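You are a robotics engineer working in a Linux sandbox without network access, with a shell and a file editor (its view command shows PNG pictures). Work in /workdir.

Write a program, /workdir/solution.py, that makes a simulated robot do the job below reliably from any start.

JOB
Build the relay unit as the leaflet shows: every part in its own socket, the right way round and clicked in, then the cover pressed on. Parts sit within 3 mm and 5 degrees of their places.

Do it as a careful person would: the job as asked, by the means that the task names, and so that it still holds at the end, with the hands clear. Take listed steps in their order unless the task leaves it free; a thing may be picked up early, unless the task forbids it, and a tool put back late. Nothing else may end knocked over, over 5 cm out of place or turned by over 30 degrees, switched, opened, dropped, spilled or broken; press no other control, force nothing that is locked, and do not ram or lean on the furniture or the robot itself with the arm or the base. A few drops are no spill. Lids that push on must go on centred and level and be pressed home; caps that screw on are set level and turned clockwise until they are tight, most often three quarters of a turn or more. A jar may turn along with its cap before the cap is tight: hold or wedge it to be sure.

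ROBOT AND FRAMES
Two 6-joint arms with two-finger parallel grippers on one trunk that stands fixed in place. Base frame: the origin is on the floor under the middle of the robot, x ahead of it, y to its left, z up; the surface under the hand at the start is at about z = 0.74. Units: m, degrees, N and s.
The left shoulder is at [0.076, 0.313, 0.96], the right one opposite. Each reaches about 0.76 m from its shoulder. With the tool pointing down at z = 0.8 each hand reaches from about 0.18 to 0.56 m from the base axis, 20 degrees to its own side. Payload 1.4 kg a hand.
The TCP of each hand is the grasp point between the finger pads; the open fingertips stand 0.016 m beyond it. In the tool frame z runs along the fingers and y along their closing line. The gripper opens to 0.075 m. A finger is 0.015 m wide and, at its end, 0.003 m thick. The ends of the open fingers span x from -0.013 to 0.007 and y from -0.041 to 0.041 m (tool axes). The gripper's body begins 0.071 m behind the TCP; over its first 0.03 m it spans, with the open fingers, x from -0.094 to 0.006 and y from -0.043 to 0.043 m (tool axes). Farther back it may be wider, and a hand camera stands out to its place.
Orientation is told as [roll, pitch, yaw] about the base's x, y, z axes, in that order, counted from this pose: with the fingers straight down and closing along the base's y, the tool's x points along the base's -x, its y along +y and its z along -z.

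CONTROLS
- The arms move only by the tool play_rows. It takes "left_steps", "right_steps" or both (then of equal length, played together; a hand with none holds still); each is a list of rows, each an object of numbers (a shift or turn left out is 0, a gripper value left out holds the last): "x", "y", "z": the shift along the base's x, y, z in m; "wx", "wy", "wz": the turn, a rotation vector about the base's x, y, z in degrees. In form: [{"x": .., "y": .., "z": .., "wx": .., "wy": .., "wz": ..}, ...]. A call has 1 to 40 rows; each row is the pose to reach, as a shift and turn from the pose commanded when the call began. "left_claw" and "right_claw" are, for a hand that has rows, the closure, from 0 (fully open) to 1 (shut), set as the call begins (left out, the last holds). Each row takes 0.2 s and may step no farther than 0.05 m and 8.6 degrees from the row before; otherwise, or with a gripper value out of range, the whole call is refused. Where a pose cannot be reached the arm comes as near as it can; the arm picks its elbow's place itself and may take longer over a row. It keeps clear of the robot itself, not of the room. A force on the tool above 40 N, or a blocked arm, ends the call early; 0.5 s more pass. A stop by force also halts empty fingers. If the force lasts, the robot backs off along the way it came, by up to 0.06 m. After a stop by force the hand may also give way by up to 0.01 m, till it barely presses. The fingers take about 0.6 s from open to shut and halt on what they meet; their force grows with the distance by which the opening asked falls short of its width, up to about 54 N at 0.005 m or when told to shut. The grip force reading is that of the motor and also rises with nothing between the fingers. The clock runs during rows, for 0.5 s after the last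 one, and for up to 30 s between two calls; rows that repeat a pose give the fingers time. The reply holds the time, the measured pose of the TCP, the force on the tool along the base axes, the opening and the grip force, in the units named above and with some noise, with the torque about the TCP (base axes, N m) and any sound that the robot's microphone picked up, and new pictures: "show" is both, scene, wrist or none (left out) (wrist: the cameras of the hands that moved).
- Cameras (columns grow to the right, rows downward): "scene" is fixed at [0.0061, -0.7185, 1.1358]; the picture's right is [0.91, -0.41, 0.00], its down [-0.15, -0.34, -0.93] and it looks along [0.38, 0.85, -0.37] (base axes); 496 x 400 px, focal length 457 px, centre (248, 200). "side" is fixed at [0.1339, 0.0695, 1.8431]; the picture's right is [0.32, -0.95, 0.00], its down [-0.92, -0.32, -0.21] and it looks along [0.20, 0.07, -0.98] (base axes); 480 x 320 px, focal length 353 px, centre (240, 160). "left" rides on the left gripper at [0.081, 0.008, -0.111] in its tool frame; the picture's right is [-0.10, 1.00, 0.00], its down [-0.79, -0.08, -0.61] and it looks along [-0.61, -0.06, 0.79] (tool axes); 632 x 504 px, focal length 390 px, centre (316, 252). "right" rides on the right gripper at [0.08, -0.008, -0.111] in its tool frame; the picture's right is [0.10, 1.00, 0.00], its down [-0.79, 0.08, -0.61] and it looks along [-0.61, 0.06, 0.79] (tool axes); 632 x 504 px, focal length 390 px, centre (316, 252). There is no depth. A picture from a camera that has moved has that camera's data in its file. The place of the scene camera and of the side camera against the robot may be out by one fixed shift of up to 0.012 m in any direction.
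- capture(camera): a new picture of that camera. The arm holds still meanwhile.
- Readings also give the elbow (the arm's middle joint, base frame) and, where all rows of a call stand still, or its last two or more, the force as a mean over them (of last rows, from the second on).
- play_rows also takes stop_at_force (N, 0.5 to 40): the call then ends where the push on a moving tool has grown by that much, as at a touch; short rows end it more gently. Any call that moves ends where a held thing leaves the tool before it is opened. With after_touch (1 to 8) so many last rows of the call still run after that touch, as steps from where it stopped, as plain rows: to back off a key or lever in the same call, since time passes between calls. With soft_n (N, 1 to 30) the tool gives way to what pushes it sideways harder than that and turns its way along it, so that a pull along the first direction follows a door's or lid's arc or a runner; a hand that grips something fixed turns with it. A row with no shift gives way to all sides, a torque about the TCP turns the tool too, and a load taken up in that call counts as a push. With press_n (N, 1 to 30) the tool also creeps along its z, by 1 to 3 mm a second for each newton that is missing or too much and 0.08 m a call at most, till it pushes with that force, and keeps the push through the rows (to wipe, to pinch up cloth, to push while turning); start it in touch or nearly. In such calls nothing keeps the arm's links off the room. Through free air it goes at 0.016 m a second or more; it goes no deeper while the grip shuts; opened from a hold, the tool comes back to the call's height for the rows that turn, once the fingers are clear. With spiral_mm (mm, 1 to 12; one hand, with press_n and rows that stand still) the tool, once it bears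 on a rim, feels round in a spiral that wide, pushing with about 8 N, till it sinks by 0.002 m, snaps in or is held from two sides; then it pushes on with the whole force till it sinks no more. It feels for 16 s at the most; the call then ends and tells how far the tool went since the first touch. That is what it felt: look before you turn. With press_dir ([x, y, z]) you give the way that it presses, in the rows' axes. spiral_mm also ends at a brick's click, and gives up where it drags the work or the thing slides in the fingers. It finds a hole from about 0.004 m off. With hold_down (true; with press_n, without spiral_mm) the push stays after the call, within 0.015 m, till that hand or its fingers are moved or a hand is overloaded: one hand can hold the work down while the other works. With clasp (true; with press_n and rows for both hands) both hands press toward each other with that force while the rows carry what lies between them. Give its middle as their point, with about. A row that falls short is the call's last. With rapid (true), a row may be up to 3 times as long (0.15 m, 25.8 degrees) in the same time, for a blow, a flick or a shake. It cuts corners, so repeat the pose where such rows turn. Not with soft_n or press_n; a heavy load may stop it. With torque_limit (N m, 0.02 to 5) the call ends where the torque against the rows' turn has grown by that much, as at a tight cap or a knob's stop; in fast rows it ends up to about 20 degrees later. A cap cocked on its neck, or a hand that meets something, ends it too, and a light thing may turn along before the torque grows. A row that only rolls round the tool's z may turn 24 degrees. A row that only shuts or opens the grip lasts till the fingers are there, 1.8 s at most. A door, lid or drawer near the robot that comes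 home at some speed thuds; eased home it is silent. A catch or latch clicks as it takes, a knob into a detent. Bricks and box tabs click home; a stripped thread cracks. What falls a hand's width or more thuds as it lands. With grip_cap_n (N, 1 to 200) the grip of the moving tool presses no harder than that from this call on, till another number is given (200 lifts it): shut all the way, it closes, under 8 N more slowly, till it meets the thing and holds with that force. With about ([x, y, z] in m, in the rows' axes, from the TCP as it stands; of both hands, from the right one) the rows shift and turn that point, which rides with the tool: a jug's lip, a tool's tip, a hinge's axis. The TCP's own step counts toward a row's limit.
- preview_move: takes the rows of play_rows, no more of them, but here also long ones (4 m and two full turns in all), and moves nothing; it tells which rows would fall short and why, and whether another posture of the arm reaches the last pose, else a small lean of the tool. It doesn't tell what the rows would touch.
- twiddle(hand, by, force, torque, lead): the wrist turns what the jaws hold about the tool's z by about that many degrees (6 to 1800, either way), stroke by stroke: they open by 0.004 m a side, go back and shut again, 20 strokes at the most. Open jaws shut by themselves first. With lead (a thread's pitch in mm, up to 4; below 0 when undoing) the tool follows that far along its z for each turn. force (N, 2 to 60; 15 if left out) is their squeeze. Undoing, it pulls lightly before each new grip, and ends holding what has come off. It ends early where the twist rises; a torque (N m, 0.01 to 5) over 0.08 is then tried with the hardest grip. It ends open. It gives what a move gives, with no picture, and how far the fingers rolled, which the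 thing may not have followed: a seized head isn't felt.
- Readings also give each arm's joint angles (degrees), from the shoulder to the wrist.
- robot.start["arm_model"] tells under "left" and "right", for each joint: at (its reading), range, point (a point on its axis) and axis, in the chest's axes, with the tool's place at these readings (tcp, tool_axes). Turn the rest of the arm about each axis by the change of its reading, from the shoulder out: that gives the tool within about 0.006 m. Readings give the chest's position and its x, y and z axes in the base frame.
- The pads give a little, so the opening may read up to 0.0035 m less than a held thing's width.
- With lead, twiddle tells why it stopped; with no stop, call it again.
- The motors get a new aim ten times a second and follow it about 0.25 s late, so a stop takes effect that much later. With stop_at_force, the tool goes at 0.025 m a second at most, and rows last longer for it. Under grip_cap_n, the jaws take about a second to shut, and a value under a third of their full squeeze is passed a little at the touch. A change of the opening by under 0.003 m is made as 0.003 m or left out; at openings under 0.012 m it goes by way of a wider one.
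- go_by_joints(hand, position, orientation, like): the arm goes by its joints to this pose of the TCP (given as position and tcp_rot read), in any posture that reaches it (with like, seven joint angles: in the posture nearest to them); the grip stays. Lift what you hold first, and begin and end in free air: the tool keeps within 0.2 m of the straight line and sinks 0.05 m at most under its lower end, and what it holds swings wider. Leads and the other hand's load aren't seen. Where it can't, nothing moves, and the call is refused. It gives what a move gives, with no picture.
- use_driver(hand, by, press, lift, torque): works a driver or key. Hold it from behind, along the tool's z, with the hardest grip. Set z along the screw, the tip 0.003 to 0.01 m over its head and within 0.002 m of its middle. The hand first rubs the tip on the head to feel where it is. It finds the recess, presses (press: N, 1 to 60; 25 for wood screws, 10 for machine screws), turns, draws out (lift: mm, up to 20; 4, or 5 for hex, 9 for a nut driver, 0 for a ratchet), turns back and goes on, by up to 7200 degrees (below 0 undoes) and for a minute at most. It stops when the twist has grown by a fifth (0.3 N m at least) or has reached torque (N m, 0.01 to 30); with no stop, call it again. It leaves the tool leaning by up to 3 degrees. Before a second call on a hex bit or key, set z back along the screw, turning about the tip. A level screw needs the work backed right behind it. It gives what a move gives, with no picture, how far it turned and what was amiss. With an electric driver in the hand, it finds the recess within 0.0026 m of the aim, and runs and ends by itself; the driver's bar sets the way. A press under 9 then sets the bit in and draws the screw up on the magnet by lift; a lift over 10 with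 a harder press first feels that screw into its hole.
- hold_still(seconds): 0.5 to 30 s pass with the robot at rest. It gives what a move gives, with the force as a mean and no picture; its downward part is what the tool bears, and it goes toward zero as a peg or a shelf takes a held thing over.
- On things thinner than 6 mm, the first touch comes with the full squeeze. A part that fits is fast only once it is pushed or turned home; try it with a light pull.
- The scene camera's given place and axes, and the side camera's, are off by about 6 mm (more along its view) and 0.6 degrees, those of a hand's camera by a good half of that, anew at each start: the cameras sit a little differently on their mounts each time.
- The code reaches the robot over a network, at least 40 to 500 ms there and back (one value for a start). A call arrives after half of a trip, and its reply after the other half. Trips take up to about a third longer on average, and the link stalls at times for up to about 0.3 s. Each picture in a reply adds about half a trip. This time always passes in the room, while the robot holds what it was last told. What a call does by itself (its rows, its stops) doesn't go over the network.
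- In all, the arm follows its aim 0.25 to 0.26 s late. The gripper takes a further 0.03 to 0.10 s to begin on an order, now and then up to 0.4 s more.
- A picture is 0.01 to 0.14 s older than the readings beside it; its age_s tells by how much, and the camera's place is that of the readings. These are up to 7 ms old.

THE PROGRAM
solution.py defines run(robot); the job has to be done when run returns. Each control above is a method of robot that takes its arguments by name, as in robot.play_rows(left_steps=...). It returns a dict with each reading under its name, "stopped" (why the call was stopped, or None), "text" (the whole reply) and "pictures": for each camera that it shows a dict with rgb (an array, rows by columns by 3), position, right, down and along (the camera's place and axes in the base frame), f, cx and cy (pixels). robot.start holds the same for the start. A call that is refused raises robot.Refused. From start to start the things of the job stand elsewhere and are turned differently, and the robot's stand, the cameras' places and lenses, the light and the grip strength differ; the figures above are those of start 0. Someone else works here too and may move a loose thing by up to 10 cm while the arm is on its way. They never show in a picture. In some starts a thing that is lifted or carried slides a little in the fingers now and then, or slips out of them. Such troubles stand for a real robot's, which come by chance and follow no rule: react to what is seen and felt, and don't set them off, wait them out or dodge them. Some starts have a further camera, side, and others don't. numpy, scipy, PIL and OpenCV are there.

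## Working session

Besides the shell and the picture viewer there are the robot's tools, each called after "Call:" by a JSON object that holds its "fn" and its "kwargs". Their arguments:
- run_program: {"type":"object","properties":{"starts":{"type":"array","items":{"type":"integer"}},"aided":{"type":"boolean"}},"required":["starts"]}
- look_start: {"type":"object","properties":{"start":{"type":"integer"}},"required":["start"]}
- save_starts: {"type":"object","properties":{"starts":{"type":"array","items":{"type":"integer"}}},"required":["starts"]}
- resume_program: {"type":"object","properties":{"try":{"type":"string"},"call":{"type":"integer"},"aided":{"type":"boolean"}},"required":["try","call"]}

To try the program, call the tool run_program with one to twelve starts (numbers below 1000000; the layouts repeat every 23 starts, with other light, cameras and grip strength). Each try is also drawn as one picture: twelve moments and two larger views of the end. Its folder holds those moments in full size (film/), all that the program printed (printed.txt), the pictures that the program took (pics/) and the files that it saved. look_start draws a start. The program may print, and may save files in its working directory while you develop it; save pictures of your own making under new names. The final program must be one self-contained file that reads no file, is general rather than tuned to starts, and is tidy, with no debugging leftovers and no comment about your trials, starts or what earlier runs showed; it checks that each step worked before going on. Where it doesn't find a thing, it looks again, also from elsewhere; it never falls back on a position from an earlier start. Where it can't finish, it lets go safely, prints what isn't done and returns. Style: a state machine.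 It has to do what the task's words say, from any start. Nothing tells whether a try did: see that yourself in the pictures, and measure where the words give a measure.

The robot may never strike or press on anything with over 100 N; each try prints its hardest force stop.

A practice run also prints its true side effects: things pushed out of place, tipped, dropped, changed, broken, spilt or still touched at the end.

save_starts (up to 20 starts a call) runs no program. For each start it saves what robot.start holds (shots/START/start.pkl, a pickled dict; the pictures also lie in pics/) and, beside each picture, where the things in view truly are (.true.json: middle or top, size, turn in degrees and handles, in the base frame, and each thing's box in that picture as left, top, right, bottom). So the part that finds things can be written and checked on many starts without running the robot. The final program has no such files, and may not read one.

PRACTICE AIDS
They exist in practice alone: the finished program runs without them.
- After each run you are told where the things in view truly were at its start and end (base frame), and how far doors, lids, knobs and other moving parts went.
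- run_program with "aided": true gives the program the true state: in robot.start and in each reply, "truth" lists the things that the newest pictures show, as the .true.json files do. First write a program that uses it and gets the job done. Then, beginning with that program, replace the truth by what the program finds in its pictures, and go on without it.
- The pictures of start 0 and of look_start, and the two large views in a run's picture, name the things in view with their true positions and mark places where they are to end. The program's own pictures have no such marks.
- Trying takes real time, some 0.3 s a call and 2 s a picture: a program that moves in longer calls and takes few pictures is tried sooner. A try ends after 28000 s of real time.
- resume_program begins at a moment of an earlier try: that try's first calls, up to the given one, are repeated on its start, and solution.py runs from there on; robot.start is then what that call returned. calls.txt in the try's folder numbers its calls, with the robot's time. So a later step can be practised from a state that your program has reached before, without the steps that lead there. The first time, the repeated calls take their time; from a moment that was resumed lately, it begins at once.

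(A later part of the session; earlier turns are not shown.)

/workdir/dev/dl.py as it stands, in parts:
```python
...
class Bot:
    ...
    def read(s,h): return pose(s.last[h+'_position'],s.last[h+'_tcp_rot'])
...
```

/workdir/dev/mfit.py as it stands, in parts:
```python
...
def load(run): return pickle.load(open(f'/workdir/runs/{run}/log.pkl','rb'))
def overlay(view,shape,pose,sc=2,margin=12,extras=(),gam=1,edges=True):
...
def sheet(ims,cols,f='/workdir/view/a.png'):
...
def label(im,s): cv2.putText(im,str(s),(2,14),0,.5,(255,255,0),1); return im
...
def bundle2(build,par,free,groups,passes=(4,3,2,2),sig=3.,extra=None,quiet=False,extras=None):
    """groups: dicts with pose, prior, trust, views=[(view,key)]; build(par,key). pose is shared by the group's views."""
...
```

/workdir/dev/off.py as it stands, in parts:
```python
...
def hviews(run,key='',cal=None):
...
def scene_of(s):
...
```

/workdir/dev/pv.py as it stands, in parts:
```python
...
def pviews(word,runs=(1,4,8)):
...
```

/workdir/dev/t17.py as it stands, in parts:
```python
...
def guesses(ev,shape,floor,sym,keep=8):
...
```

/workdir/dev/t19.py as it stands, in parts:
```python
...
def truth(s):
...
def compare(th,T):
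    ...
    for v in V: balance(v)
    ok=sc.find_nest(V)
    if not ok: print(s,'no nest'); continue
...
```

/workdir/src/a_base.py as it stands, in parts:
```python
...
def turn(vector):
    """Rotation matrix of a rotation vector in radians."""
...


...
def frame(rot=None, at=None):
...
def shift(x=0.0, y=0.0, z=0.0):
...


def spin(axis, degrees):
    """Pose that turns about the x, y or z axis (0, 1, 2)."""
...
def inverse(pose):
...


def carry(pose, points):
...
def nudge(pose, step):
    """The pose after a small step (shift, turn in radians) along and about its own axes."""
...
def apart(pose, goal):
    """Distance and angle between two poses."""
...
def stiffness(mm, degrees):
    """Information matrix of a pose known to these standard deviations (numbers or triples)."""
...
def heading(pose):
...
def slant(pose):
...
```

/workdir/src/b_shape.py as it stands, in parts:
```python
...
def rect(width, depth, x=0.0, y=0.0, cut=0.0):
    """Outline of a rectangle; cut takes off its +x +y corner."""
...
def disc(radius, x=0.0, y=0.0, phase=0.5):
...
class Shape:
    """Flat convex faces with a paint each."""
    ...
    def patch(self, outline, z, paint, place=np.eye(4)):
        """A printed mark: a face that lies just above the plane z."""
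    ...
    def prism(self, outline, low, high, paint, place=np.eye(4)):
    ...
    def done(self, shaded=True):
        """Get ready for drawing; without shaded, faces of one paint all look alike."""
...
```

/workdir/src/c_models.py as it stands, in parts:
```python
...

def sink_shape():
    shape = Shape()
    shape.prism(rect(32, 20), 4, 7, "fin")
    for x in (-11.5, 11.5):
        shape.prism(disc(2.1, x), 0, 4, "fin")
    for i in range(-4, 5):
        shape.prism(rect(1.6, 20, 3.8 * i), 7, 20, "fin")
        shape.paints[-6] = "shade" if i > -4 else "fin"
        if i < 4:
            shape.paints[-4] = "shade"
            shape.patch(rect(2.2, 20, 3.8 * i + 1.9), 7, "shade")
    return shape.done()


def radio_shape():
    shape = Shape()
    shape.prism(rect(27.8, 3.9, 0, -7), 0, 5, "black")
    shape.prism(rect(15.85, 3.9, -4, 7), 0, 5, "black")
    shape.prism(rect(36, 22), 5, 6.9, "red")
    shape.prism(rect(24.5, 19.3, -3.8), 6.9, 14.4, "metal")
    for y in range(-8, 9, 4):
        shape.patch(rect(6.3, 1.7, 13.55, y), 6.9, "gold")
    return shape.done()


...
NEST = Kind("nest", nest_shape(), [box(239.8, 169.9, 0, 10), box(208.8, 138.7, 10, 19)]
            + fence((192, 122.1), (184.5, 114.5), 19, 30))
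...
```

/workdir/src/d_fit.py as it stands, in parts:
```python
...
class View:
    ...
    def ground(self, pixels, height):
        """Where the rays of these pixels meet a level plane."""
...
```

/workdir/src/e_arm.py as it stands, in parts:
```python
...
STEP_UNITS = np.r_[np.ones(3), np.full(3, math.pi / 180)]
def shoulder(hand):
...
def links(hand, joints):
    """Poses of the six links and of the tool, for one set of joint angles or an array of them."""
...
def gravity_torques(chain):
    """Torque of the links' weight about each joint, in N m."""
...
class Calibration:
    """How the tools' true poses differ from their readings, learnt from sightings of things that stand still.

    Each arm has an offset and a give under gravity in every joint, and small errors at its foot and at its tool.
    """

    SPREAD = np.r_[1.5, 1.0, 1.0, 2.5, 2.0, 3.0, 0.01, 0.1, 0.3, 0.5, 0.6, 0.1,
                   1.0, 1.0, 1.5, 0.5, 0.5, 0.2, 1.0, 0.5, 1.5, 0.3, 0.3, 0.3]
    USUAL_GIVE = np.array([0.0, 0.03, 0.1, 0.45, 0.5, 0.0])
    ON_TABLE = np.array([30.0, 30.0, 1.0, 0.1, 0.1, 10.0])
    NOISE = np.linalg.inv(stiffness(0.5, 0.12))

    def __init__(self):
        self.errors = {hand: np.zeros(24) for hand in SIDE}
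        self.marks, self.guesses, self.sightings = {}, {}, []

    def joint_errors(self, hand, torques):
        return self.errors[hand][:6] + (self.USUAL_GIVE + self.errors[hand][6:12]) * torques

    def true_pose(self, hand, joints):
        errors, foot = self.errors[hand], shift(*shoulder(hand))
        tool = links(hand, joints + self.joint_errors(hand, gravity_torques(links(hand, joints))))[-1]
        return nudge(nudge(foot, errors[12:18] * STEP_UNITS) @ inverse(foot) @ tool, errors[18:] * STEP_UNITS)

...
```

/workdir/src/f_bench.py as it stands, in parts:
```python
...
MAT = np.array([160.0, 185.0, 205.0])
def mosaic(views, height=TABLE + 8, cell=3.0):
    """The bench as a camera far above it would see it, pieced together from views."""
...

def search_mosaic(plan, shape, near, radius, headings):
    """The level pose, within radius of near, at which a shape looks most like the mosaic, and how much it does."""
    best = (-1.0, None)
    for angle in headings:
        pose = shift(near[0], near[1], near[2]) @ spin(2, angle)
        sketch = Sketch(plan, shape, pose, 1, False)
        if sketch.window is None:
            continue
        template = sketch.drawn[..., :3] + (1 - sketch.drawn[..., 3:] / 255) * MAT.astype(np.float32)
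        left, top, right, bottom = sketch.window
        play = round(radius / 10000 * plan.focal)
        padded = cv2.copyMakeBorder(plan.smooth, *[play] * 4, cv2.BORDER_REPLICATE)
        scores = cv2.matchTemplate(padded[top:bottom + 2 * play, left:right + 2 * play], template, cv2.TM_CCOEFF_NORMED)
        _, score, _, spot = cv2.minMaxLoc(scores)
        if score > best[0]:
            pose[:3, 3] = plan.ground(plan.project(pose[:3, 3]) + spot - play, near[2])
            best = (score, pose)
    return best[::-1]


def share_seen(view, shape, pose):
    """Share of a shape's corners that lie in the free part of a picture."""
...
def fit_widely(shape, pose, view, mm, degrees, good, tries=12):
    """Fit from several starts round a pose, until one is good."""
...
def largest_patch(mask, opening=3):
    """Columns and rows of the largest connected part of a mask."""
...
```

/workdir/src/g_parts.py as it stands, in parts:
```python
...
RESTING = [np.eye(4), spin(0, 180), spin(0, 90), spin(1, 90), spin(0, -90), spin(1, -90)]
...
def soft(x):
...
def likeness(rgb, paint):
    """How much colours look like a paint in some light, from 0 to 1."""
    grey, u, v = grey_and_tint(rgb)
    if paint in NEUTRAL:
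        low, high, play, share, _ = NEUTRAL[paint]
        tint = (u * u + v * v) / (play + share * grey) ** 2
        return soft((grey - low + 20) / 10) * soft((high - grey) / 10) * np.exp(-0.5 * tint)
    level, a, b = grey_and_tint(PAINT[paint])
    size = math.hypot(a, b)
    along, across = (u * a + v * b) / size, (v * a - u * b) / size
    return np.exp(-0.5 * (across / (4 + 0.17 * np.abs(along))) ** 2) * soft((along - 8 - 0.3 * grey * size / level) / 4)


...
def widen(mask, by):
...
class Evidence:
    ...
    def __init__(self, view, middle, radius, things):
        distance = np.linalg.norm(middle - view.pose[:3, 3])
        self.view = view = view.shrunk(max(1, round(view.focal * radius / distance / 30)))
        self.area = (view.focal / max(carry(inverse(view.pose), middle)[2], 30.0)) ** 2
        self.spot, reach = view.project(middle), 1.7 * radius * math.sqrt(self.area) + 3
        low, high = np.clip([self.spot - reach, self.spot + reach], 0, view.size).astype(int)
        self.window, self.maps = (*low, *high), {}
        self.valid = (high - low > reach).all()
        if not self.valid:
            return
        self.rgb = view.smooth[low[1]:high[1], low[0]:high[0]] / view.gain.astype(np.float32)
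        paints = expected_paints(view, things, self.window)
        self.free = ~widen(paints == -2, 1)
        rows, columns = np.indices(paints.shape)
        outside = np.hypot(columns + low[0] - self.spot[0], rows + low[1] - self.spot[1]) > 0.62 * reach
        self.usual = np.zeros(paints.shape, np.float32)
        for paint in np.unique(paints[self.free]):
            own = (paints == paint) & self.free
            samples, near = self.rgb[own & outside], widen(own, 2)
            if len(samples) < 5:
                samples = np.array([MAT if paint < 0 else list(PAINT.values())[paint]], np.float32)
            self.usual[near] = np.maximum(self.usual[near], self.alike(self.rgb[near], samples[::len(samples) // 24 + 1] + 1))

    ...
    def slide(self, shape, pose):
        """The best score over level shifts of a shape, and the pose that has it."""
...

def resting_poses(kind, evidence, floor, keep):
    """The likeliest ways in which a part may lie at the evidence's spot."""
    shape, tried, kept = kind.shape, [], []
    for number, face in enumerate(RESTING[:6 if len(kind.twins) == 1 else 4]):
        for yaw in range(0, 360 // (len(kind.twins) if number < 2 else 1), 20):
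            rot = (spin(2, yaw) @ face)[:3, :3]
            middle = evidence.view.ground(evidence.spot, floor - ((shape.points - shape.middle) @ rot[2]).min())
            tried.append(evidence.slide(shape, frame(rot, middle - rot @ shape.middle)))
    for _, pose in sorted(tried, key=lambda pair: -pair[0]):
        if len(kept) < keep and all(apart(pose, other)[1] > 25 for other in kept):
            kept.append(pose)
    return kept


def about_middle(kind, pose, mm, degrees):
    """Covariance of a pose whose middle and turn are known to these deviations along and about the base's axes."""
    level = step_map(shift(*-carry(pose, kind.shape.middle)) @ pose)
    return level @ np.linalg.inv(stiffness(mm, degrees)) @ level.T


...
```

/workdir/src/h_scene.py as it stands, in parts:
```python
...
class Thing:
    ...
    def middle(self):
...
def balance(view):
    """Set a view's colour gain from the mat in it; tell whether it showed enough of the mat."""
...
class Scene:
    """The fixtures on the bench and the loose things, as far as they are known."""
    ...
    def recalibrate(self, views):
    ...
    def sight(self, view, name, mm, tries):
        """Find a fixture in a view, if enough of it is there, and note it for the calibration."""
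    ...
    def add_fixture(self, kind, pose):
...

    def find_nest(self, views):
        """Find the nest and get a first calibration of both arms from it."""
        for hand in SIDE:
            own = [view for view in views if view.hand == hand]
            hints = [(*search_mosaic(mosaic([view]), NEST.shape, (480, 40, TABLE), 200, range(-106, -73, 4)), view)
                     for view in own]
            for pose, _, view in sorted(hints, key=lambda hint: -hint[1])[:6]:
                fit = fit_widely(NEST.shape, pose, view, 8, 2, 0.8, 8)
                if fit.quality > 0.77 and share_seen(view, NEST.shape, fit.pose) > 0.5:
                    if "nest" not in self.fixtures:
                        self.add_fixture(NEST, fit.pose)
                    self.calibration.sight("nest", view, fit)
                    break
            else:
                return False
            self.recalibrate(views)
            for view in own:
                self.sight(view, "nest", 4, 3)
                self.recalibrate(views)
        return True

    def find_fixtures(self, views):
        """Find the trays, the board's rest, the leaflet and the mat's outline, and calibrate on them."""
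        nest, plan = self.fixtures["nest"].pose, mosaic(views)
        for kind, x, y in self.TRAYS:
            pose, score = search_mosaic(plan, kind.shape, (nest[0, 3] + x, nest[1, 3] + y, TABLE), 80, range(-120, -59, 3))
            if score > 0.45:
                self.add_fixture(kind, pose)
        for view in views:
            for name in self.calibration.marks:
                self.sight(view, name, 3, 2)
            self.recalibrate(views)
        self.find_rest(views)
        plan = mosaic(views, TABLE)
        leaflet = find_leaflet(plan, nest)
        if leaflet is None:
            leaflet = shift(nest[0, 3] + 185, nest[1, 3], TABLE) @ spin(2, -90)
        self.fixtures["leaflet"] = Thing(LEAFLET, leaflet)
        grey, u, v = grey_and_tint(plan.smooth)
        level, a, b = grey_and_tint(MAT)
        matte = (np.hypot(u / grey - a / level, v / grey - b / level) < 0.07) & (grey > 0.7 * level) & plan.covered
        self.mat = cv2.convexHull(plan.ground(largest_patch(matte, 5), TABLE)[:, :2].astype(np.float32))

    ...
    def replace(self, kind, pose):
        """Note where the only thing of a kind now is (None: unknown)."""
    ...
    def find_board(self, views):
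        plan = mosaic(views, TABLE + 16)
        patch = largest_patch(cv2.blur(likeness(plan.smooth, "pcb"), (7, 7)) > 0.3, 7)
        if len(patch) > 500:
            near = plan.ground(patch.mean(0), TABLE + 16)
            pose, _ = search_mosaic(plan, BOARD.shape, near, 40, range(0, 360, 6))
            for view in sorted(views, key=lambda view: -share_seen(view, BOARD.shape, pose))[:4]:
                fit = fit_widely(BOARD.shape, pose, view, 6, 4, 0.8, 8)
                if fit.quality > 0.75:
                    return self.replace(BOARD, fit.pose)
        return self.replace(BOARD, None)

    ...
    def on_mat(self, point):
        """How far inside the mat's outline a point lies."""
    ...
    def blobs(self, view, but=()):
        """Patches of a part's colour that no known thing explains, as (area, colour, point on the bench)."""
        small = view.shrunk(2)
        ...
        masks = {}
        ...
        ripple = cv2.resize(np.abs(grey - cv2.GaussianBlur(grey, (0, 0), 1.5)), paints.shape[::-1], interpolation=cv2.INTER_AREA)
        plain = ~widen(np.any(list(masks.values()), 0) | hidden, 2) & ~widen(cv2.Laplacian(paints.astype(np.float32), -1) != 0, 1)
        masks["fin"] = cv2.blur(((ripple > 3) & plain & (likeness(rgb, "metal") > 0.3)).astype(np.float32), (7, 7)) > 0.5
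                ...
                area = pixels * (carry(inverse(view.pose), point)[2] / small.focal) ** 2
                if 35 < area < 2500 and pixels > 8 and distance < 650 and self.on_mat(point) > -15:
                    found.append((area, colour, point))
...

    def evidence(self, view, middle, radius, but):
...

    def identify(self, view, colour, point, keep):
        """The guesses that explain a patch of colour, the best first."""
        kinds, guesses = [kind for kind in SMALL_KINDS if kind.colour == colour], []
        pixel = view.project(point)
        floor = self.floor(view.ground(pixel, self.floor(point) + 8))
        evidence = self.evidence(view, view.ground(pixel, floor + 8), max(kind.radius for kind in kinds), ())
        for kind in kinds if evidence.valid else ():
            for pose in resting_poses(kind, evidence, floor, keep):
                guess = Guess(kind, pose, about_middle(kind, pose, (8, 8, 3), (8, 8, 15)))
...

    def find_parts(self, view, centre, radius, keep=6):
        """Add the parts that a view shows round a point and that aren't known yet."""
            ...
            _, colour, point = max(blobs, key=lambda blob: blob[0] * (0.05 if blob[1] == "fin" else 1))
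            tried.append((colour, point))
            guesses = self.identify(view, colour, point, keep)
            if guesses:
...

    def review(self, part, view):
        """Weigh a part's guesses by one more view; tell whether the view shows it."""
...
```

```bash
cd /workdir; python - <<'E'
s=open('src/e_arm.py').read()
s=s.replace("1.0, 1.0, 1.5, 0.5, 0.5, 0.2, 1.0","2.0, 2.0, 1.5, 0.4, 0.5, 0.2, 1.0").replace("    ON_TABLE =","    USUAL_LEAN = np.array([0.0, 0.0, 0.0, 0.0, -0.8, 0.0])\n    ON_TABLE =")
s=s.replace("""        errors, foot = self.errors[hand], shift(*shoulder(hand))
        tool = links(hand, joints + self.joint_errors(hand, gravity_torques(links(hand, joints))))[-1]
        return nudge(nudge(foot, errors[12:18] * STEP_UNITS) @ inverse(foot) @ tool, errors[18:] * STEP_UNITS)""","""        tool = links(hand, joints + self.joint_errors(hand, gravity_torques(links(hand, joints))))[-1]
        return nudge(self.foot_error(hand) @ tool, self.errors[hand][18:] * STEP_UNITS)""")
s=s.replace("""        errors, foot = self.errors[hand], shift(*shoulder(hand))
        plain = foot @ inverse(nudge(foot, errors[12:18] * STEP_UNITS)) @ nudge(pose, -errors[18:] * STEP_UNITS)
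""","""        plain = inverse(self.foot_error(hand)) @ nudge(pose, -self.errors[hand][18:] * STEP_UNITS)
""")
s=s.replace("""    def true_pose(""","""    def foot_error(self, hand):
        foot = shift(*shoulder(hand))
        return nudge(foot, (self.USUAL_LEAN + self.errors[hand][12:18]) * STEP_UNITS) @ inverse(foot)

    def true_pose(""")
open('src/e_arm.py','w').write(s)
E
cd dev; python t19.py 0 1 2 3 4 5 > a.txt & python t19.py 6 7 8 9 10 11 >b.txt; wait; python - <<'E'
from t19 import *
ims=[]
for s in(3,4,6,8,9):
    sc=scene_of(s); V=hviews(f'006_start{s}','',sc.calibration); [balance(v) for v in V]
    plan = mosaic(V, TABLE + 16); patch = largest_patch(cv2.blur(likeness(plan.smooth, "pcb"), (7, 7)) > 0.3, 7); near = plan.ground(patch.mean(0), TABLE + 16)
    R=[search_mosaic(plan, BOARD.shape, near, 40, range(a, a+180, 6)) for a in(0,180)]
    print(s,len(patch),[(round(heading(p)),round(x,2)) for p,x in R],[t['yaw'] for t in truth(s) if 'board' in t['name']])
    for pose,_ in R:
        vs=sorted(V, key=lambda view: -share_seen(view, BOARD.shape, pose))[:3]; F=[fit_widely(BOARD.shape, pose, view, 6, 4, 0.8, 8) for view in vs]
        print('  ',[(round(float(share_seen(v,BOARD.shape,pose)),2),round(float(f.quality),2)) for v,f in zip(vs,F)])
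E
```

```text
3 364 [(60, 0.54), (-120, 0.52)] [94.0]
   [(0.95, 0.42), (0.68, 0.24), (0.65, 0.23)]
   [(0.95, 0.42), (0.55, 0.27), (0.55, 0.26)]
4 946 [(78, 0.54), (-108, 0.55)] [170.0]
   [(1.0, 0.35), (1.0, 0.28), (1.0, 0.3)]
   [(1.0, 0.37), (0.98, 0.28), (0.96, 0.28)]
6 404 [(54, 0.53), (-150, 0.55)] [113.0]
   [(1.0, 0.24), (0.98, 0.25), (0.94, 0.26)]
   [(0.97, 0.21), (0.96, 0.22), (0.91, 0.21)]
8 352 [(102, 0.66), (-72, 0.66)] [101.0]
   [(1.0, 0.85), (1.0, 0.87), (1.0, 0.87)]
   [(1.0, 0.58), (1.0, 0.61), (1.0, 0.6)]
9 1176 [(174, 0.65), (-84, 0.66)] [175.0]
   [(0.97, 0.83), (0.96, 0.82), (0.96, 0.82)]
   [(1.0, 0.32), (0.96, 0.34), (0.94, 0.36)]
```

```bash
cd /workdir; python - <<'E'
s=open('src/f_bench.py').read()
s=s.replace('''def search_mosaic(plan, shape, near, radius, headings):''','''def greenness(rgb):
    return np.clip(rgb[..., 1] - np.maximum(rgb[..., 0], rgb[..., 2]), 0, 25)


def search_mosaic(plan, shape, near, radius, headings, tone=np.asarray):''')
s=s.replace("padded = cv2.copyMakeBorder(plan.smooth, *[play] * 4, cv2.BORDER_REPLICATE)","padded = cv2.copyMakeBorder(tone(plan.smooth), *[play] * 4, cv2.BORDER_REPLICATE)")
s=s.replace("template = sketch.drawn[..., :3] + (1 - sketch.drawn[..., 3:] / 255) * MAT.astype(np.float32)","template = tone(sketch.drawn[..., :3] + (1 - sketch.drawn[..., 3:] / 255) * MAT.astype(np.float32))")
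s=s.replace("best = (-1.0, None)\n","best = (-1.0, shift(*near))\n")
open('src/f_bench.py','w').write(s)
s=open('src/h_scene.py').read()
a=s.index("        patch = largest_patch(cv2.blur(likeness"); b=s.index("        return self.replace(BOARD, None)")
s=s[:a]+'''        patch = largest_patch(cv2.blur(greenness(plan.smooth), (11, 11)) > 6, 15)
        if len(patch) > 500:
            near = plan.ground(patch.mean(0), TABLE + 16)
            pose, _ = search_mosaic(plan, BOARD.shape, near, 50, range(0, 360, 5), greenness)
            for view in sorted(views, key=lambda view: -share_seen(view, BOARD.shape, pose))[:4]:
                for way in (pose, pose @ spin(2, 180)):
                    fit = fit_widely(BOARD.shape, way, view, 6, 4, 0.8, 5)
                    if fit.quality > 0.75:
                        return self.replace(BOARD, fit.pose)
'''+s[b:]
s=s.replace("self.on_mat(point) > -15","self.on_mat(point) > (5 if colour == \"fin\" else -15)")
open('src/h_scene.py','w').write(s)
E
cd dev; python t19.py 0 1 2 3 4 5 > a.txt & python t19.py 6 7 8 9 10 11 >b.txt; wait; cat a.txt b.txt | grep -o "'board[^']*'\|None" | tr '\n' ' '
cat > t21.py <<'E'
from t19 import *
def align(P,T):
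    G=np.eye(4)
    for it in range(6):
        A=[];B=[]
        for p in P:
            m=carry(G,p.middle); c=[np.array(t['centre'])*1000 for t in T if p.kind.name in t['name']]
            if c:
                q=min(c,key=lambda q:np.linalg.norm(q-m))
                if np.linalg.norm(q-m)<(45 if it<2 else 12): A.append(m[:2]); B.append((q-m)[:2])
        A=np.array(A);B=np.array(B); J=np.zeros((len(A),2,3)); J[:,0,0]=J[:,1,1]=1; J[:,0,2]=-A[:,1]*.01745; J[:,1,2]=A[:,0]*.01745
        x=np.linalg.lstsq(J.reshape(-1,3),B.ravel(),rcond=None)[0]; G=shift(x[0],x[1])@spin(2,x[2])@G
    return G
if __name__=='__main__':
  for s in map(int,sys.argv[1:]):
    sc=scene_of(s); V=hviews(f'006_start{s}','',sc.calibration); T=truth(s); t0=time.time()
    for v in V: balance(v)
    for radius in(250,450):
        for v in sorted(V,key=lambda v:v.pose[2,3]): sc.find_parts(v,v.pose[:3,3],radius,3)
    P=[t for t in sc.things if t.kind.small]; G=align(P,T); out=[]; left=[t for t in T if 'board' not in t['name'] and 'cover' not in t['name']]
    for p in P:
        txt,r=compare(Thing(p.kind,G@p.pose),T)
        if r and np.linalg.norm(r[1])<12 and r[0] in left:
            left.remove(r[0])
            if abs(slant(p.pose)-r[0]['tilt'])>20 or np.linalg.norm(r[1])>6: out.append(txt)
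        else: out.append('FALSE %s %s %.0f q%.2f'%(p.kind.name,p.middle.round(),p.guesses[0].score,p.guesses[0].quality))
    print(s,'%.0fs'%(time.time()-t0),len(P),out,'MISSED',[(t['name'],t['centre'][:2]) for t in left])
E
echo; python t21.py 0 1 2 3 4 5 > a.txt & python t21.py 6 7 8 9 10 11 >b.txt; wait; cat a.txt b.txt
```

```text
'board [ 6 -5  0] t0/0 -98/-97' 'board [-3  6  0] t1/0 96/94' 'board [ 9 -7 -1] t5/5 169/170' 'board [-7  2  1] t0/0 -73/-74' 'board [-3 -6  0] t1/0 111/113' 'board [ 8 -7  1] t8/8 -82/-81' 'board [-12  -2   0] t8/9 101/101' 'board [-6 12  1] t4/5 178/175' 'board [-7  4  0] t11/11 -12/-13' 'board [-4  4  0] t7/7 92/91' 
0 33s 15 ['blue rel [-3 -2  8] t90/90', 'FALSE yellow fuse [581.  62. 742.] 613 q0.87', 'heat sin [3 7 0] t179/0'] MISSED []
1 22s 14 ['heat sin [ 4 -1 -2] t85/0', 'terminal [1 3 2] t180/90', 'orange r [-1 -2  6] t2/0'] MISSED []
2 31s 13 ['orange r [ 3 -2  7] t91/90'] MISSED [('heat sink', [0.233, 0.288])]
3 23s 17 ['red fuse [7 4 3] t92/90', 'orange r [ 7 -1  0] t94/90', 'heat sin [ 2  6 -8] t168/20', 'orange r [-5 -7  2] t81/89', 'FALSE heat sink [566. 768. 750.] 44 q0.75', 'FALSE heat sink [ 510. -542.  751.] 261 q0.88', 'FALSE heat sink [369. 764. 751.] 428 q0.75'] MISSED []
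4 18s 17 ['heat sin [ 0 -1  3] t177/90', 'FALSE heat sink [412. 643. 750.] 251 q0.83', 'FALSE heat sink [ 232. -216.  757.] 1181 q0.62', 'FALSE heat sink [ 430. -664.  750.] 318 q0.77'] MISSED []
5 25s 15 ['FALSE blue fuse [459. 199. 760.] 195 q0.89', 'FALSE green fuse [598. -89. 743.] 585 q0.87'] MISSED [('terminal block', [0.601, -0.092])]
6 20s 17 ['FALSE red fuse [628. 249. 743.] 499 q0.83', 'heat sin [-2  2  5] t85/0', 'FALSE heat sink [538. 592. 751.] 665 q0.83', 'FALSE heat sink [514. 592. 751.] 144 q0.88', 'FALSE heat sink [407. 596. 750.] 224 q0.86'] MISSED [('radio module', [0.628, 0.261])]
7 13s 16 ['blue rel [-3  2  7] t1/0', 'heat sin [ 2 -4 -3] t178/0', 'FALSE heat sink [665. 513. 750.] 431 q0.77', 'FALSE heat sink [351. 139. 750.] 1024 q0.72', 'FALSE heat sink [ 455. -561.  751.] 251 q0.77'] MISSED [('radio module', [0.662, 0.527])]
8 23s 18 ['FALSE yellow fuse [429. 437. 743.] 309 q0.72', 'FALSE yellow fuse [425. 455. 750.] 273 q0.89', 'FALSE yellow fuse [437. 447. 750.] 421 q0.89', 'FALSE heat sink [ 564. -598.  751.] 149 q0.80', 'heat sin [-5  0  0] t76/26', 'FALSE heat sink [352. 705. 750.] 204 q0.83'] MISSED [('orange relay', [0.439, 0.442])]
9 14s 17 ['FALSE green fuse [ 569. -225.  758.] 457 q0.78', 'heat sin [ 0 -2 -2] t176/0', 'FALSE green fuse [ 562. -239.  758.] 377 q0.70', 'FALSE heat sink [ 701. -576.  750.] 77 q0.79', 'FALSE red fuse [667. 359. 750.] 608 q0.79', 'FALSE heat sink [362. 719. 751.] 61 q0.79'] MISSED [('terminal block', [0.545, -0.253]), ('radio module', [0.687, 0.337])]
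10 10s 16 ['FALSE heat sink [629. 713. 749.] 28 q0.63', 'heat sin [-3 -1  4] t84/0', 'FALSE heat sink [ 550. -598.  750.] 533 q0.87'] MISSED []
11 13s 15 ['heat sin [-1  1 -1] t173/0', 'FALSE heat sink [500. 613. 750.] 66 q0.87'] MISSED []
```

```bash
cd /workdir; python - <<'E'
s=open('src/g_parts.py').read()
s=s.replace('''    return np.exp(-0.5 * (across / (4 + 0.17''','''    if paint == "orange":
        across = across - np.clip(across, 0, 0.55 * soft((grey - 150) / 8) * np.abs(along))
    return np.exp(-0.5 * (across / (4 + 0.17''')
s=s.replace('''        self.usual = np.zeros(paints.shape, np.float32)
''','''        self.usual = np.zeros(paints.shape, np.float32)
        self.shown = (self.free & ~outside).sum() / (math.pi * (0.62 * reach) ** 2)
        self.odd = ((paints == -1) & outside & (self.rgb[..., 2] < 1.1 * self.rgb[..., 0])).sum() / outside.sum()
''')
open('src/g_parts.py','w').write(s)
s=open('src/h_scene.py').read()
s=s.replace('''        kinds, guesses = [kind for kind in SMALL_KINDS if kind.colour == colour], []
''','''        kinds = [kind for kind in SMALL_KINDS if kind.colour == colour or (kind.colour, colour) == ("orange", "yellow")]
''').replace('''        for kind in kinds if evidence.valid else ():
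''','''        if not evidence.valid or evidence.shown < 0.9 or (colour == "fin" and evidence.odd > 0.15):
            return []
        guesses = []
        for kind in kinds:
''')
s=s.replace('''            tried.append((colour, point))
''','''            tried.append((colour, point))
''')
s=s.replace('''        plain = ~widen(np.any(list(masks.values()), 0) | hidden, 2)''','''        hidden |= widen(np.isin(paints, [names.index("frame"), names.index("finger")]), 2)
        plain = ~widen(np.any(list(masks.values()), 0) | hidden, 2)''')
open('src/h_scene.py','w').write(s)
E
cd dev; python t19.py 0 2; cat > t24.py <<'E'
from t19 import *
import pv
pv.CAL={s:scene_of(s).calibration for s in(1,4,8)}
word=sys.argv[1]; V=[v for v in pv.pviews(word) if 'board' not in v.t['name']]; ims=[]; G=[]
for key in dict.fromkeys(v.key for v in V):
    vs=[v for v in V if v.key==key]; [balance(v) for v in vs]; out=[]; t0=time.time()
    for i,v in enumerate(vs):
        sc=scene_of(key[0]); c=np.array(v.t['centre'])*1000; sc.find_parts(v,c,40); P=[p for p in sc.things if p.kind.small and p.kind.name in v.t['name']]
        if not P: out.append('-'+','.join(p.kind.name for p in sc.things if p.kind.small)); continue
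        p=min(P,key=lambda p:np.linalg.norm(p.middle-c)); first=p.guesses[0].pose; lead=p.lead; w=vs[(i+1)%len(vs)]; ok=sc.review(p,w)
        out.append('t%.0f>%.0f z%.0f l%.0f>%.0f q%.2f%s'%(slant(first),slant(p.pose),math.degrees(math.atan2(p.pose[1,2],p.pose[0,2])),lead,p.lead,p.guesses[0].quality,'' if ok else '!'))
        ims.append(label(cv2.resize(overlay(w,p.kind.shape,p.pose,3,0),(200,200),interpolation=cv2.INTER_AREA),key)); G.append((key,w.k,p.pose,p.guesses[0].quality))
    print(key,v.t['tilt'],'%.1fs'%((time.time()-t0)/len(vs)),' | '.join(out))
sheet(ims,6); pickle.dump(G,open('g.pkl','wb'))
E
python t24.py radio;  python t24.py heat
```

```text
0 no nest
2 no nest
(1, 13) 0 0.9s -heat sink | t1>2 z-172 l351>900 q0.77 | t3>2 z-146 l558>900 q0.92 | t2>2 z-70 l591>900 q0.93
(4, 13) 97 0.8s t94>97 z21 l38>233 q0.75 | t98>97 z20 l324>809 q0.87 | t97>98 z20 l499>900 q0.91 | t93>91 z20 l139>166 q0.77
(8, 13) 180 0.7s t179>179 z13 l410>831 q0.91 | t179>179 z34 l433>900 q0.88 | t179>179 z71 l500>826 q0.82 | t178>179 z74 l284>900 q0.82
(1, 14) 0 0.7s t167>172 z19 l435>813 q0.60 | t1>1 z128 l209>343 q0.88 | t2>1 z46 l216>371 q0.87 | t3>1 z90 l221>342 q0.82
(4, 14) 90 0.8s - | t91>90 z84 l409>788 q0.84 | t90>90 z84 l345>900 q0.92 | t90>90 z83 l383>733 q0.90
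(8, 14) 26 0.7s t177>176 z-156 l133>16 q0.37! | - | t2>1 z-62 l406>63 q0.28! | -
```

View /workdir/view/a.png

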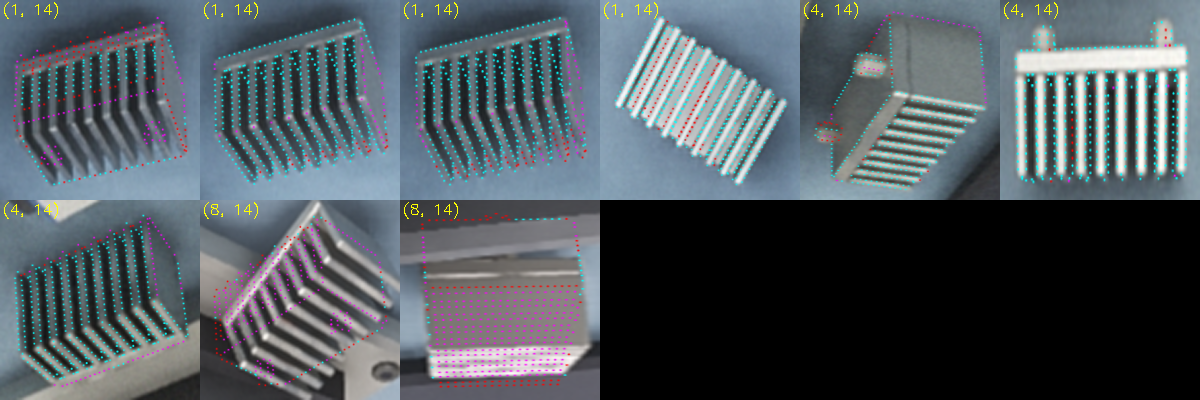

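```bash
cd /workdir/dev; python - <<'E'
from t19 import *
import pv,parts as P
from pm import putp
pv.CAL={s:scene_of(s).calibration for s in(1,4,8)}
V={(v.key,v.k):v for v in pv.pviews('heat')}
G=[dict(pose=p,views=[(V[k,n],0)],trust=stiffness(5,5)) for k,n,p,q in pickle.load(open('g.pkl','rb')) if q>.8]
par=dict(P.SINK0); free=[k for k in par if k not in('w','d','fd')]
par=bundle2(P.sink,par,free,G,(3,2,2,2),1.)
for s in(0,2):
    sc=Scene(); V=hviews(f'006_start{s}','',sc.calibration); [balance(v) for v in V]
    for hand in SIDE:
        hints = [(*search_mosaic(mosaic([view]), NEST.shape, (480, 40, TABLE), 200, range(-106, -73, 4)), view) for view in V if view.hand==hand]
        o=[]
        for pose,x,view in sorted(hints, key=lambda hint: -hint[1])[:6]:
            f=fit_widely(NEST.shape, pose, view, 8, 2, 0.8, 8); o.append('%d,%d s%.2f q%.2f v%.2f'%(*pose[:2,3],x,f.quality,share_seen(view,NEST.shape,f.pose)))
        print(s,hand,o)
E
```

```text
ph=4.34 t=3.03 h=20.27 fp=3.87 fw=1.58 px=11.78 pr=2.34 | rms px 0.28 q 0.87 
0 left ['437,157 s0.77 q0.81 v0.86', '510,-110 s0.75 q0.63 v0.88', '431,163 s0.74 q0.81 v0.86', '437,154 s0.64 q0.81 v0.79', '461,136 s0.61 q0.86 v0.87', '410,193 s0.58 q0.87 v0.68']
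0 right ['498,-104 s0.80 q0.58 v0.90', '473,-110 s0.70 q0.61 v0.99', '498,-107 s0.69 q0.55 v0.74', '476,-110 s0.63 q0.62 v0.83', '498,-104 s0.62 q0.60 v0.67', '470,-107 s0.61 q0.62 v0.86']
2 left ['428,139 s0.82 q0.83 v0.85', '416,157 s0.81 q0.88 v0.82', '416,151 s0.80 q0.84 v0.90', '425,139 s0.77 q0.83 v0.86', '434,139 s0.72 q0.78 v0.75', '483,-104 s0.71 q0.60 v0.89']
2 right ['495,-125 s0.76 q0.57 v0.91', '480,-125 s0.69 q0.58 v0.90', '492,-125 s0.68 q0.50 v0.79', '480,-128 s0.65 q0.62 v0.86', '492,-125 s0.62 q0.62 v0.67', '483,-125 s0.60 q0.62 v0.76']
```

```bash
cd /workdir; python - <<'E'
s=open('src/c_models.py').read()
a=s.index('def sink_shape'); b=s.index('def radio_shape')
s=s[:a]+'''def sink_shape():
    shape = Shape()
    shape.prism(rect(32, 20), 4.2, 7.2, "fin")
    for x in (-11.65, 11.65):
        shape.prism(disc(2.25, x), 0, 4.2, "fin")
    for i in range(-4, 5):
        shape.prism(rect(1.55, 20, 3.84 * i), 7.2, 20.1, "fin")
        shape.paints[-6] = "shade" if i > -4 else "fin"
        if i < 4:
            shape.paints[-4] = "shade"
            shape.patch(rect(2.3, 20, 3.84 * i + 1.92), 7.2, "shade")
    return shape.done()


'''+s[b:]
open('src/c_models.py','w').write(s)

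s=open('src/h_scene.py').read()
a=s.index('    def find_nest'); b=s.index('    def find_fixtures')
s=s[:a]+'''    def find_nest(self, views, hand):
        """Find the nest in one hand's views and get a first calibration of that arm from it."""
        own, known = [view for view in views if view.hand == hand], self.fixtures.get("nest")
        near, radius = (known.pose[:3, 3], 70) if known else ((480, 40, TABLE), 200)
        hints = [(*search_mosaic(mosaic([view]), NEST.shape, near, radius, range(-106, -73, 4)), view) for view in own]
        for pose, _, view in sorted(hints, key=lambda hint: -hint[1])[:8]:
            fit = fit_widely(NEST.shape, pose, view, 8, 2, 0.8, 8)
            if fit.quality > 0.77 and share_seen(view, NEST.shape, fit.pose) > 0.5:
                if not known:
                    self.add_fixture(NEST, fit.pose)
                self.calibration.sight("nest", view, fit)
                self.recalibrate(views)
                for other in own:
                    self.sight(other, "nest", 4, 3)
                    self.recalibrate(views)
                return True
        return False

'''+s[b:]
s=s.replace("def identify(self, view, colour, point, keep):","def identify(self, view, colour, point, closely):").replace("resting_poses(kind, evidence, floor, keep):","lying_poses(kind, evidence, floor, closely):")
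s=s.replace("def find_parts(self, view, centre, radius, keep=6):","def find_parts(self, view, centre, radius, closely):").replace("self.identify(view, colour, point, keep)","self.identify(view, colour, point, closely)")
open('src/h_scene.py','w').write(s)

s=open('src/g_parts.py').read()
a=s.index('def resting_poses'); b=s.index('def about_middle')
s=s[:a]+'''def distinct(tried, count, degrees):
    """The best few of some (score, pose) pairs that differ in their turn."""
    kept = []
    for score, pose in sorted(tried, key=lambda pair: -pair[0]):
        if len(kept) < count and all(apart(pose, other)[1] > degrees for _, other in kept):
            kept.append((score, pose))
    return kept


def lying_poses(kind, evidence, floor, closely):
    """The likeliest ways in which a part lies at the evidence's spot; closely, it may also lean on something."""
    shape = kind.shape

    def attempt(rot):
        middle = evidence.view.ground(evidence.spot, floor - ((shape.points - shape.middle) @ rot[2]).min())
        return evidence.slide(shape, frame(rot, middle - rot @ shape.middle))

    def climb(best, axes, degrees):
        steps = [spin(axis, sign * degrees)[:3, :3] for axis in axes for sign in (-1, 1)]
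        return max([best] + [attempt(step @ best[1][:3, :3]) for step in steps], key=lambda pair: pair[0])

    turns = [(spin(2, yaw) @ face)[:3, :3] for number, face in enumerate(RESTING[:6 if len(kind.twins) == 1 else 4])
             for yaw in range(0, 360 // (len(kind.twins) if number < 2 else 1), 20)]
    flat = [climb(pair, [2], 7) for pair in distinct(map(attempt, turns), 12 if closely else 3, 25)]
    if not closely:
        return [pose for _, pose in flat]
    leaning = [max([attempt(pose[:3, :3] @ spin(axis, angle)[:3, :3]) for axis in range(3) if abs(pose[2, axis]) < 0.5
                    for angle in (-35, -18, 18, 35)], key=lambda pair: pair[0]) for _, pose in flat]
    leaning = [climb(climb(pair, range(3), 9), range(3), 5) for pair in distinct(leaning, 4, 20)]
    return [pose for _, pose in distinct(flat, 6, 20) + distinct(leaning, 3, 20)]


'''+s[b:]
open('src/g_parts.py','w').write(s)
E
cd dev; sed -i 's/ok=sc.find_nest(V)/ok=sc.find_nest(V,"left") and sc.find_nest(V,"right")/' t19.py; sed -i 's/sc.find_parts(v,c,40)/sc.find_parts(v,c,40,True)/' t24.py; sed -i 's/radius,3)/radius,False)/' t21.py;  python t19.py 0 2; (python t24.py heat; python t24.py terminal) > a.txt & (python t24.py ' fuse'; python t24.py ' relay')>b.txt; wait; cat a.txt b.txt
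```

```text
0 6 1s 24 [0.0, -0.5, 0.5] ['board [-15   3   0] t0/0 -55/-57', 'cover [ 0  4 19] t0/0 94/92']
2 6 1s 25 [-0.3, -0.6, 0.4] ['board [7 0 0] t1/0 -90/-90', 'cover [ 3 -1 18] t1/0 113/-67']
(1, 14) 0 1.4s t132>167 z-2 l0>173 q0.57! | t94>3 z-160 l20>120 q0.88 | t1>1 z168 l182>367 q0.87 | t92>68 z-162 l32>122 q0.74
(4, 14) 90 1.5s - | t90>90 z84 l201>836 q0.84 | t88>89 z84 l111>687 q0.92 | t92>90 z84 l435>619 q0.89
(8, 14) 26 2.1s t155>154 z-95 l49>121 q0.62! | t167>79 z16 l18>11 q0.62! | t3>161 z-78 l383>11 q0.53! | t156>156 z-99 l238>385 q0.61
(1, 3) 90 1.9s t91>90 z22 l111>313 q0.82 | t89>89 z22 l241>343 q0.86 | t89>91 z21 l107>250 q0.86 | t91>91 z21 l64>251 q0.88
(1, 6) 90 1.9s t86>90 z-164 l59>557 q0.87 | t90>89 z-164 l335>583 q0.90 | t88>89 z-164 l80>342 q0.88 | t90>90 z-165 l55>244 q0.89
(1, 9) 90 2.1s t90>90 z90 l74>249 q0.75 | t90>90 z92 l171>600 q0.82 | t89>91 z92 l83>273 q0.82 | t91>90 z91 l205>317 q0.87
(1, 12) 90 3.1s t87>89 z-135 l168>561 q0.87 | t90>90 z-134 l408>900 q0.81 | t91>90 z-134 l347>900 q0.88 | t82>84 z-134 l153>298 q0.86
(4, 3) 90 2.1s t89>89 z-91 l158>253 q0.86 | t89>89 z-91 l45>256 q0.84 | t89>89 z-91 l151>462 q0.86 | t89>89 z-91 l292>434 q0.86
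(4, 6) 90 2.0s t88>90 z-170 l29>477 q0.83 | t90>90 z-169 l410>540 q0.91 | t85>89 z-169 l53>291 q0.83 | t90>90 z-170 l78>251 q0.88
(4, 12) 90 1.8s t91>91 z163 l80>356 q0.86 | t83>89 z164 l185>537 q0.85 | t90>89 z163 l357>539 q0.87 | t88>91 z163 l152>417 q0.81
(8, 9) 90 2.3s t93>90 z123 l129>567 q0.90 | t90>90 z123 l349>660 q0.89 | t91>91 z123 l91>494 q0.89 | t91>90 z123 l200>347 q0.90
(8, 3) 90 2.2s t89>88 z-106 l100>429 q0.80 | t89>89 z-105 l133>403 q0.89 | t89>89 z-106 l105>511 q0.86 | t89>89 z-106 l347>542 q0.89
(8, 6) 90 4.0s t91>89 z50 l140>433 q0.83 | t88>87 z49 l329>646 q0.83 | t90>90 z49 l64>421 q0.86 | t89>89 z49 l56>236 q0.87
(1, 11) 90 1.7s t92>92 z-170 l265>558 q0.88 | t92>91 z-171 l196>566 q0.88 | t91>91 z-171 l235>430 q0.88 | t91>92 z-170 l199>394 q0.88
(1, 2) 90 2.3s t91>89 z-118 l202>161 q0.36! | t92>92 z-153 l140>370 q0.92 | t92>92 z-153 l169>500 q0.92 | t92>92 z-153 l248>297 q0.63!
(1, 5) 90 1.6s t92>91 z156 l137>395 q0.93 | t92>92 z157 l4>620 q0.92 | t92>92 z156 l206>591 q0.91 | t103>93 z157 l16>391 q0.90
(1, 8) 75 2.0s t71>75 z-32 l10>243 q0.86 | t76>77 z-33 l164>349 q0.82 | t101>77 z-33 l17>142 q0.82 | t78>74 z-31 l75>99 q0.91
(4, 2) 90 1.3s t92>91 z79 l304>585 q0.90 | t95>91 z80 l9>428 q0.82 | t90>91 z80 l117>414 q0.91 | -
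(4, 5) 90 1.7s t91>91 z13 l145>393 q0.80 | t90>90 z13 l115>410 q0.91 | - | t91>91 z13 l253>548 q0.92
(4, 8) 90 1.5s t92>91 z153 l214>696 q0.87 | t92>90 z153 l284>592 q0.88 | t90>90 z153 l204>542 q0.90 | -
(8, 2) 90 1.6s t91>92 z-64 l96>450 q0.91 | t89>89 z-64 l2>358 q0.88 | t90>89 z-64 l214>544 q0.88 | -
(8, 8) 90 1.2s t91>92 z178 l172>319 q0.81 | t92>89 z178 l68>184 q0.86 | t89>89 z178 l96>128 q0.73 | -
(8, 11) 90 1.5s t90>89 z-3 l35>72 q0.87
(1, 1) 90 1.3s t91>91 z-145 l111>295 q0.91 | t92>90 z-145 l197>869 q0.90 | t90>90 z-144 l683>893 q0.92 | t91>91 z-144 l219>329 q0.92
(1, 4) 0 1.9s t2>2 z78 l488>900 q0.94 | t1>0 z-110 l737>900 q0.87 | t0>1 z117 l546>900 q0.93 | t3>2 z78 l767>900 q0.87
(1, 7) 90 1.9s t93>90 z-88 l224>410 q0.86 | t90>90 z-88 l160>565 q0.88 | t90>91 z-88 l390>578 q0.92 | t91>91 z-88 l187>403 q0.92
(1, 10) 90 1.5s t87>97 z-6 l54>78 q0.35! | t88>90 z-2 l105>297 q0.90 | t90>90 z-2 l193>350 q0.90 | t90>93 z-5 l166>420 q0.82
(4, 1) 90 1.6s t90>90 z-117 l172>799 q0.19! | t90>90 z-119 l358>900 q0.91 | t90>91 z-119 l610>900 q0.91 | t91>91 z-118 l204>216 q0.28!
(4, 4) 90 1.7s t90>90 z135 l388>585 q0.92 | t92>90 z135 l194>414 q0.66 | - | t90>90 z136 l233>616 q0.88
(4, 7) 0 1.7s t2>0 z48 l612>900 q0.85 | t0>0 z41 l486>900 q0.93 | t3>2 z-45 l677>900 q0.80 | t2>2 z-47 l464>900 q0.92
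(4, 10) 90 1.0s t92>90 z35 l245>522 q0.90 | t89>90 z35 l280>490 q0.90 | t90>89 z35 l203>240 q0.89 | t87>91 z35 l85>335 q0.91
(8, 1) 90 1.7s t90>90 z113 l599>879 q0.92 | -heat sink | t90>90 z113 l245>386 q0.92 | t90>90 z113 l144>867 q0.91
(8, 4) 90 1.7s t91>90 z-30 l42>752 q0.85 | t90>90 z-30 l166>311 q0.93 | t90>91 z-31 l189>784 q0.90 | t91>91 z-31 l589>763 q0.93
(8, 7) 90 1.3s t90>90 z68 l227>456 q0.90 | t90>90 z67 l217>450 q0.90 | t90>90 z67 l228>487 q0.90 | t90>90 z68 l253>487 q0.90
```

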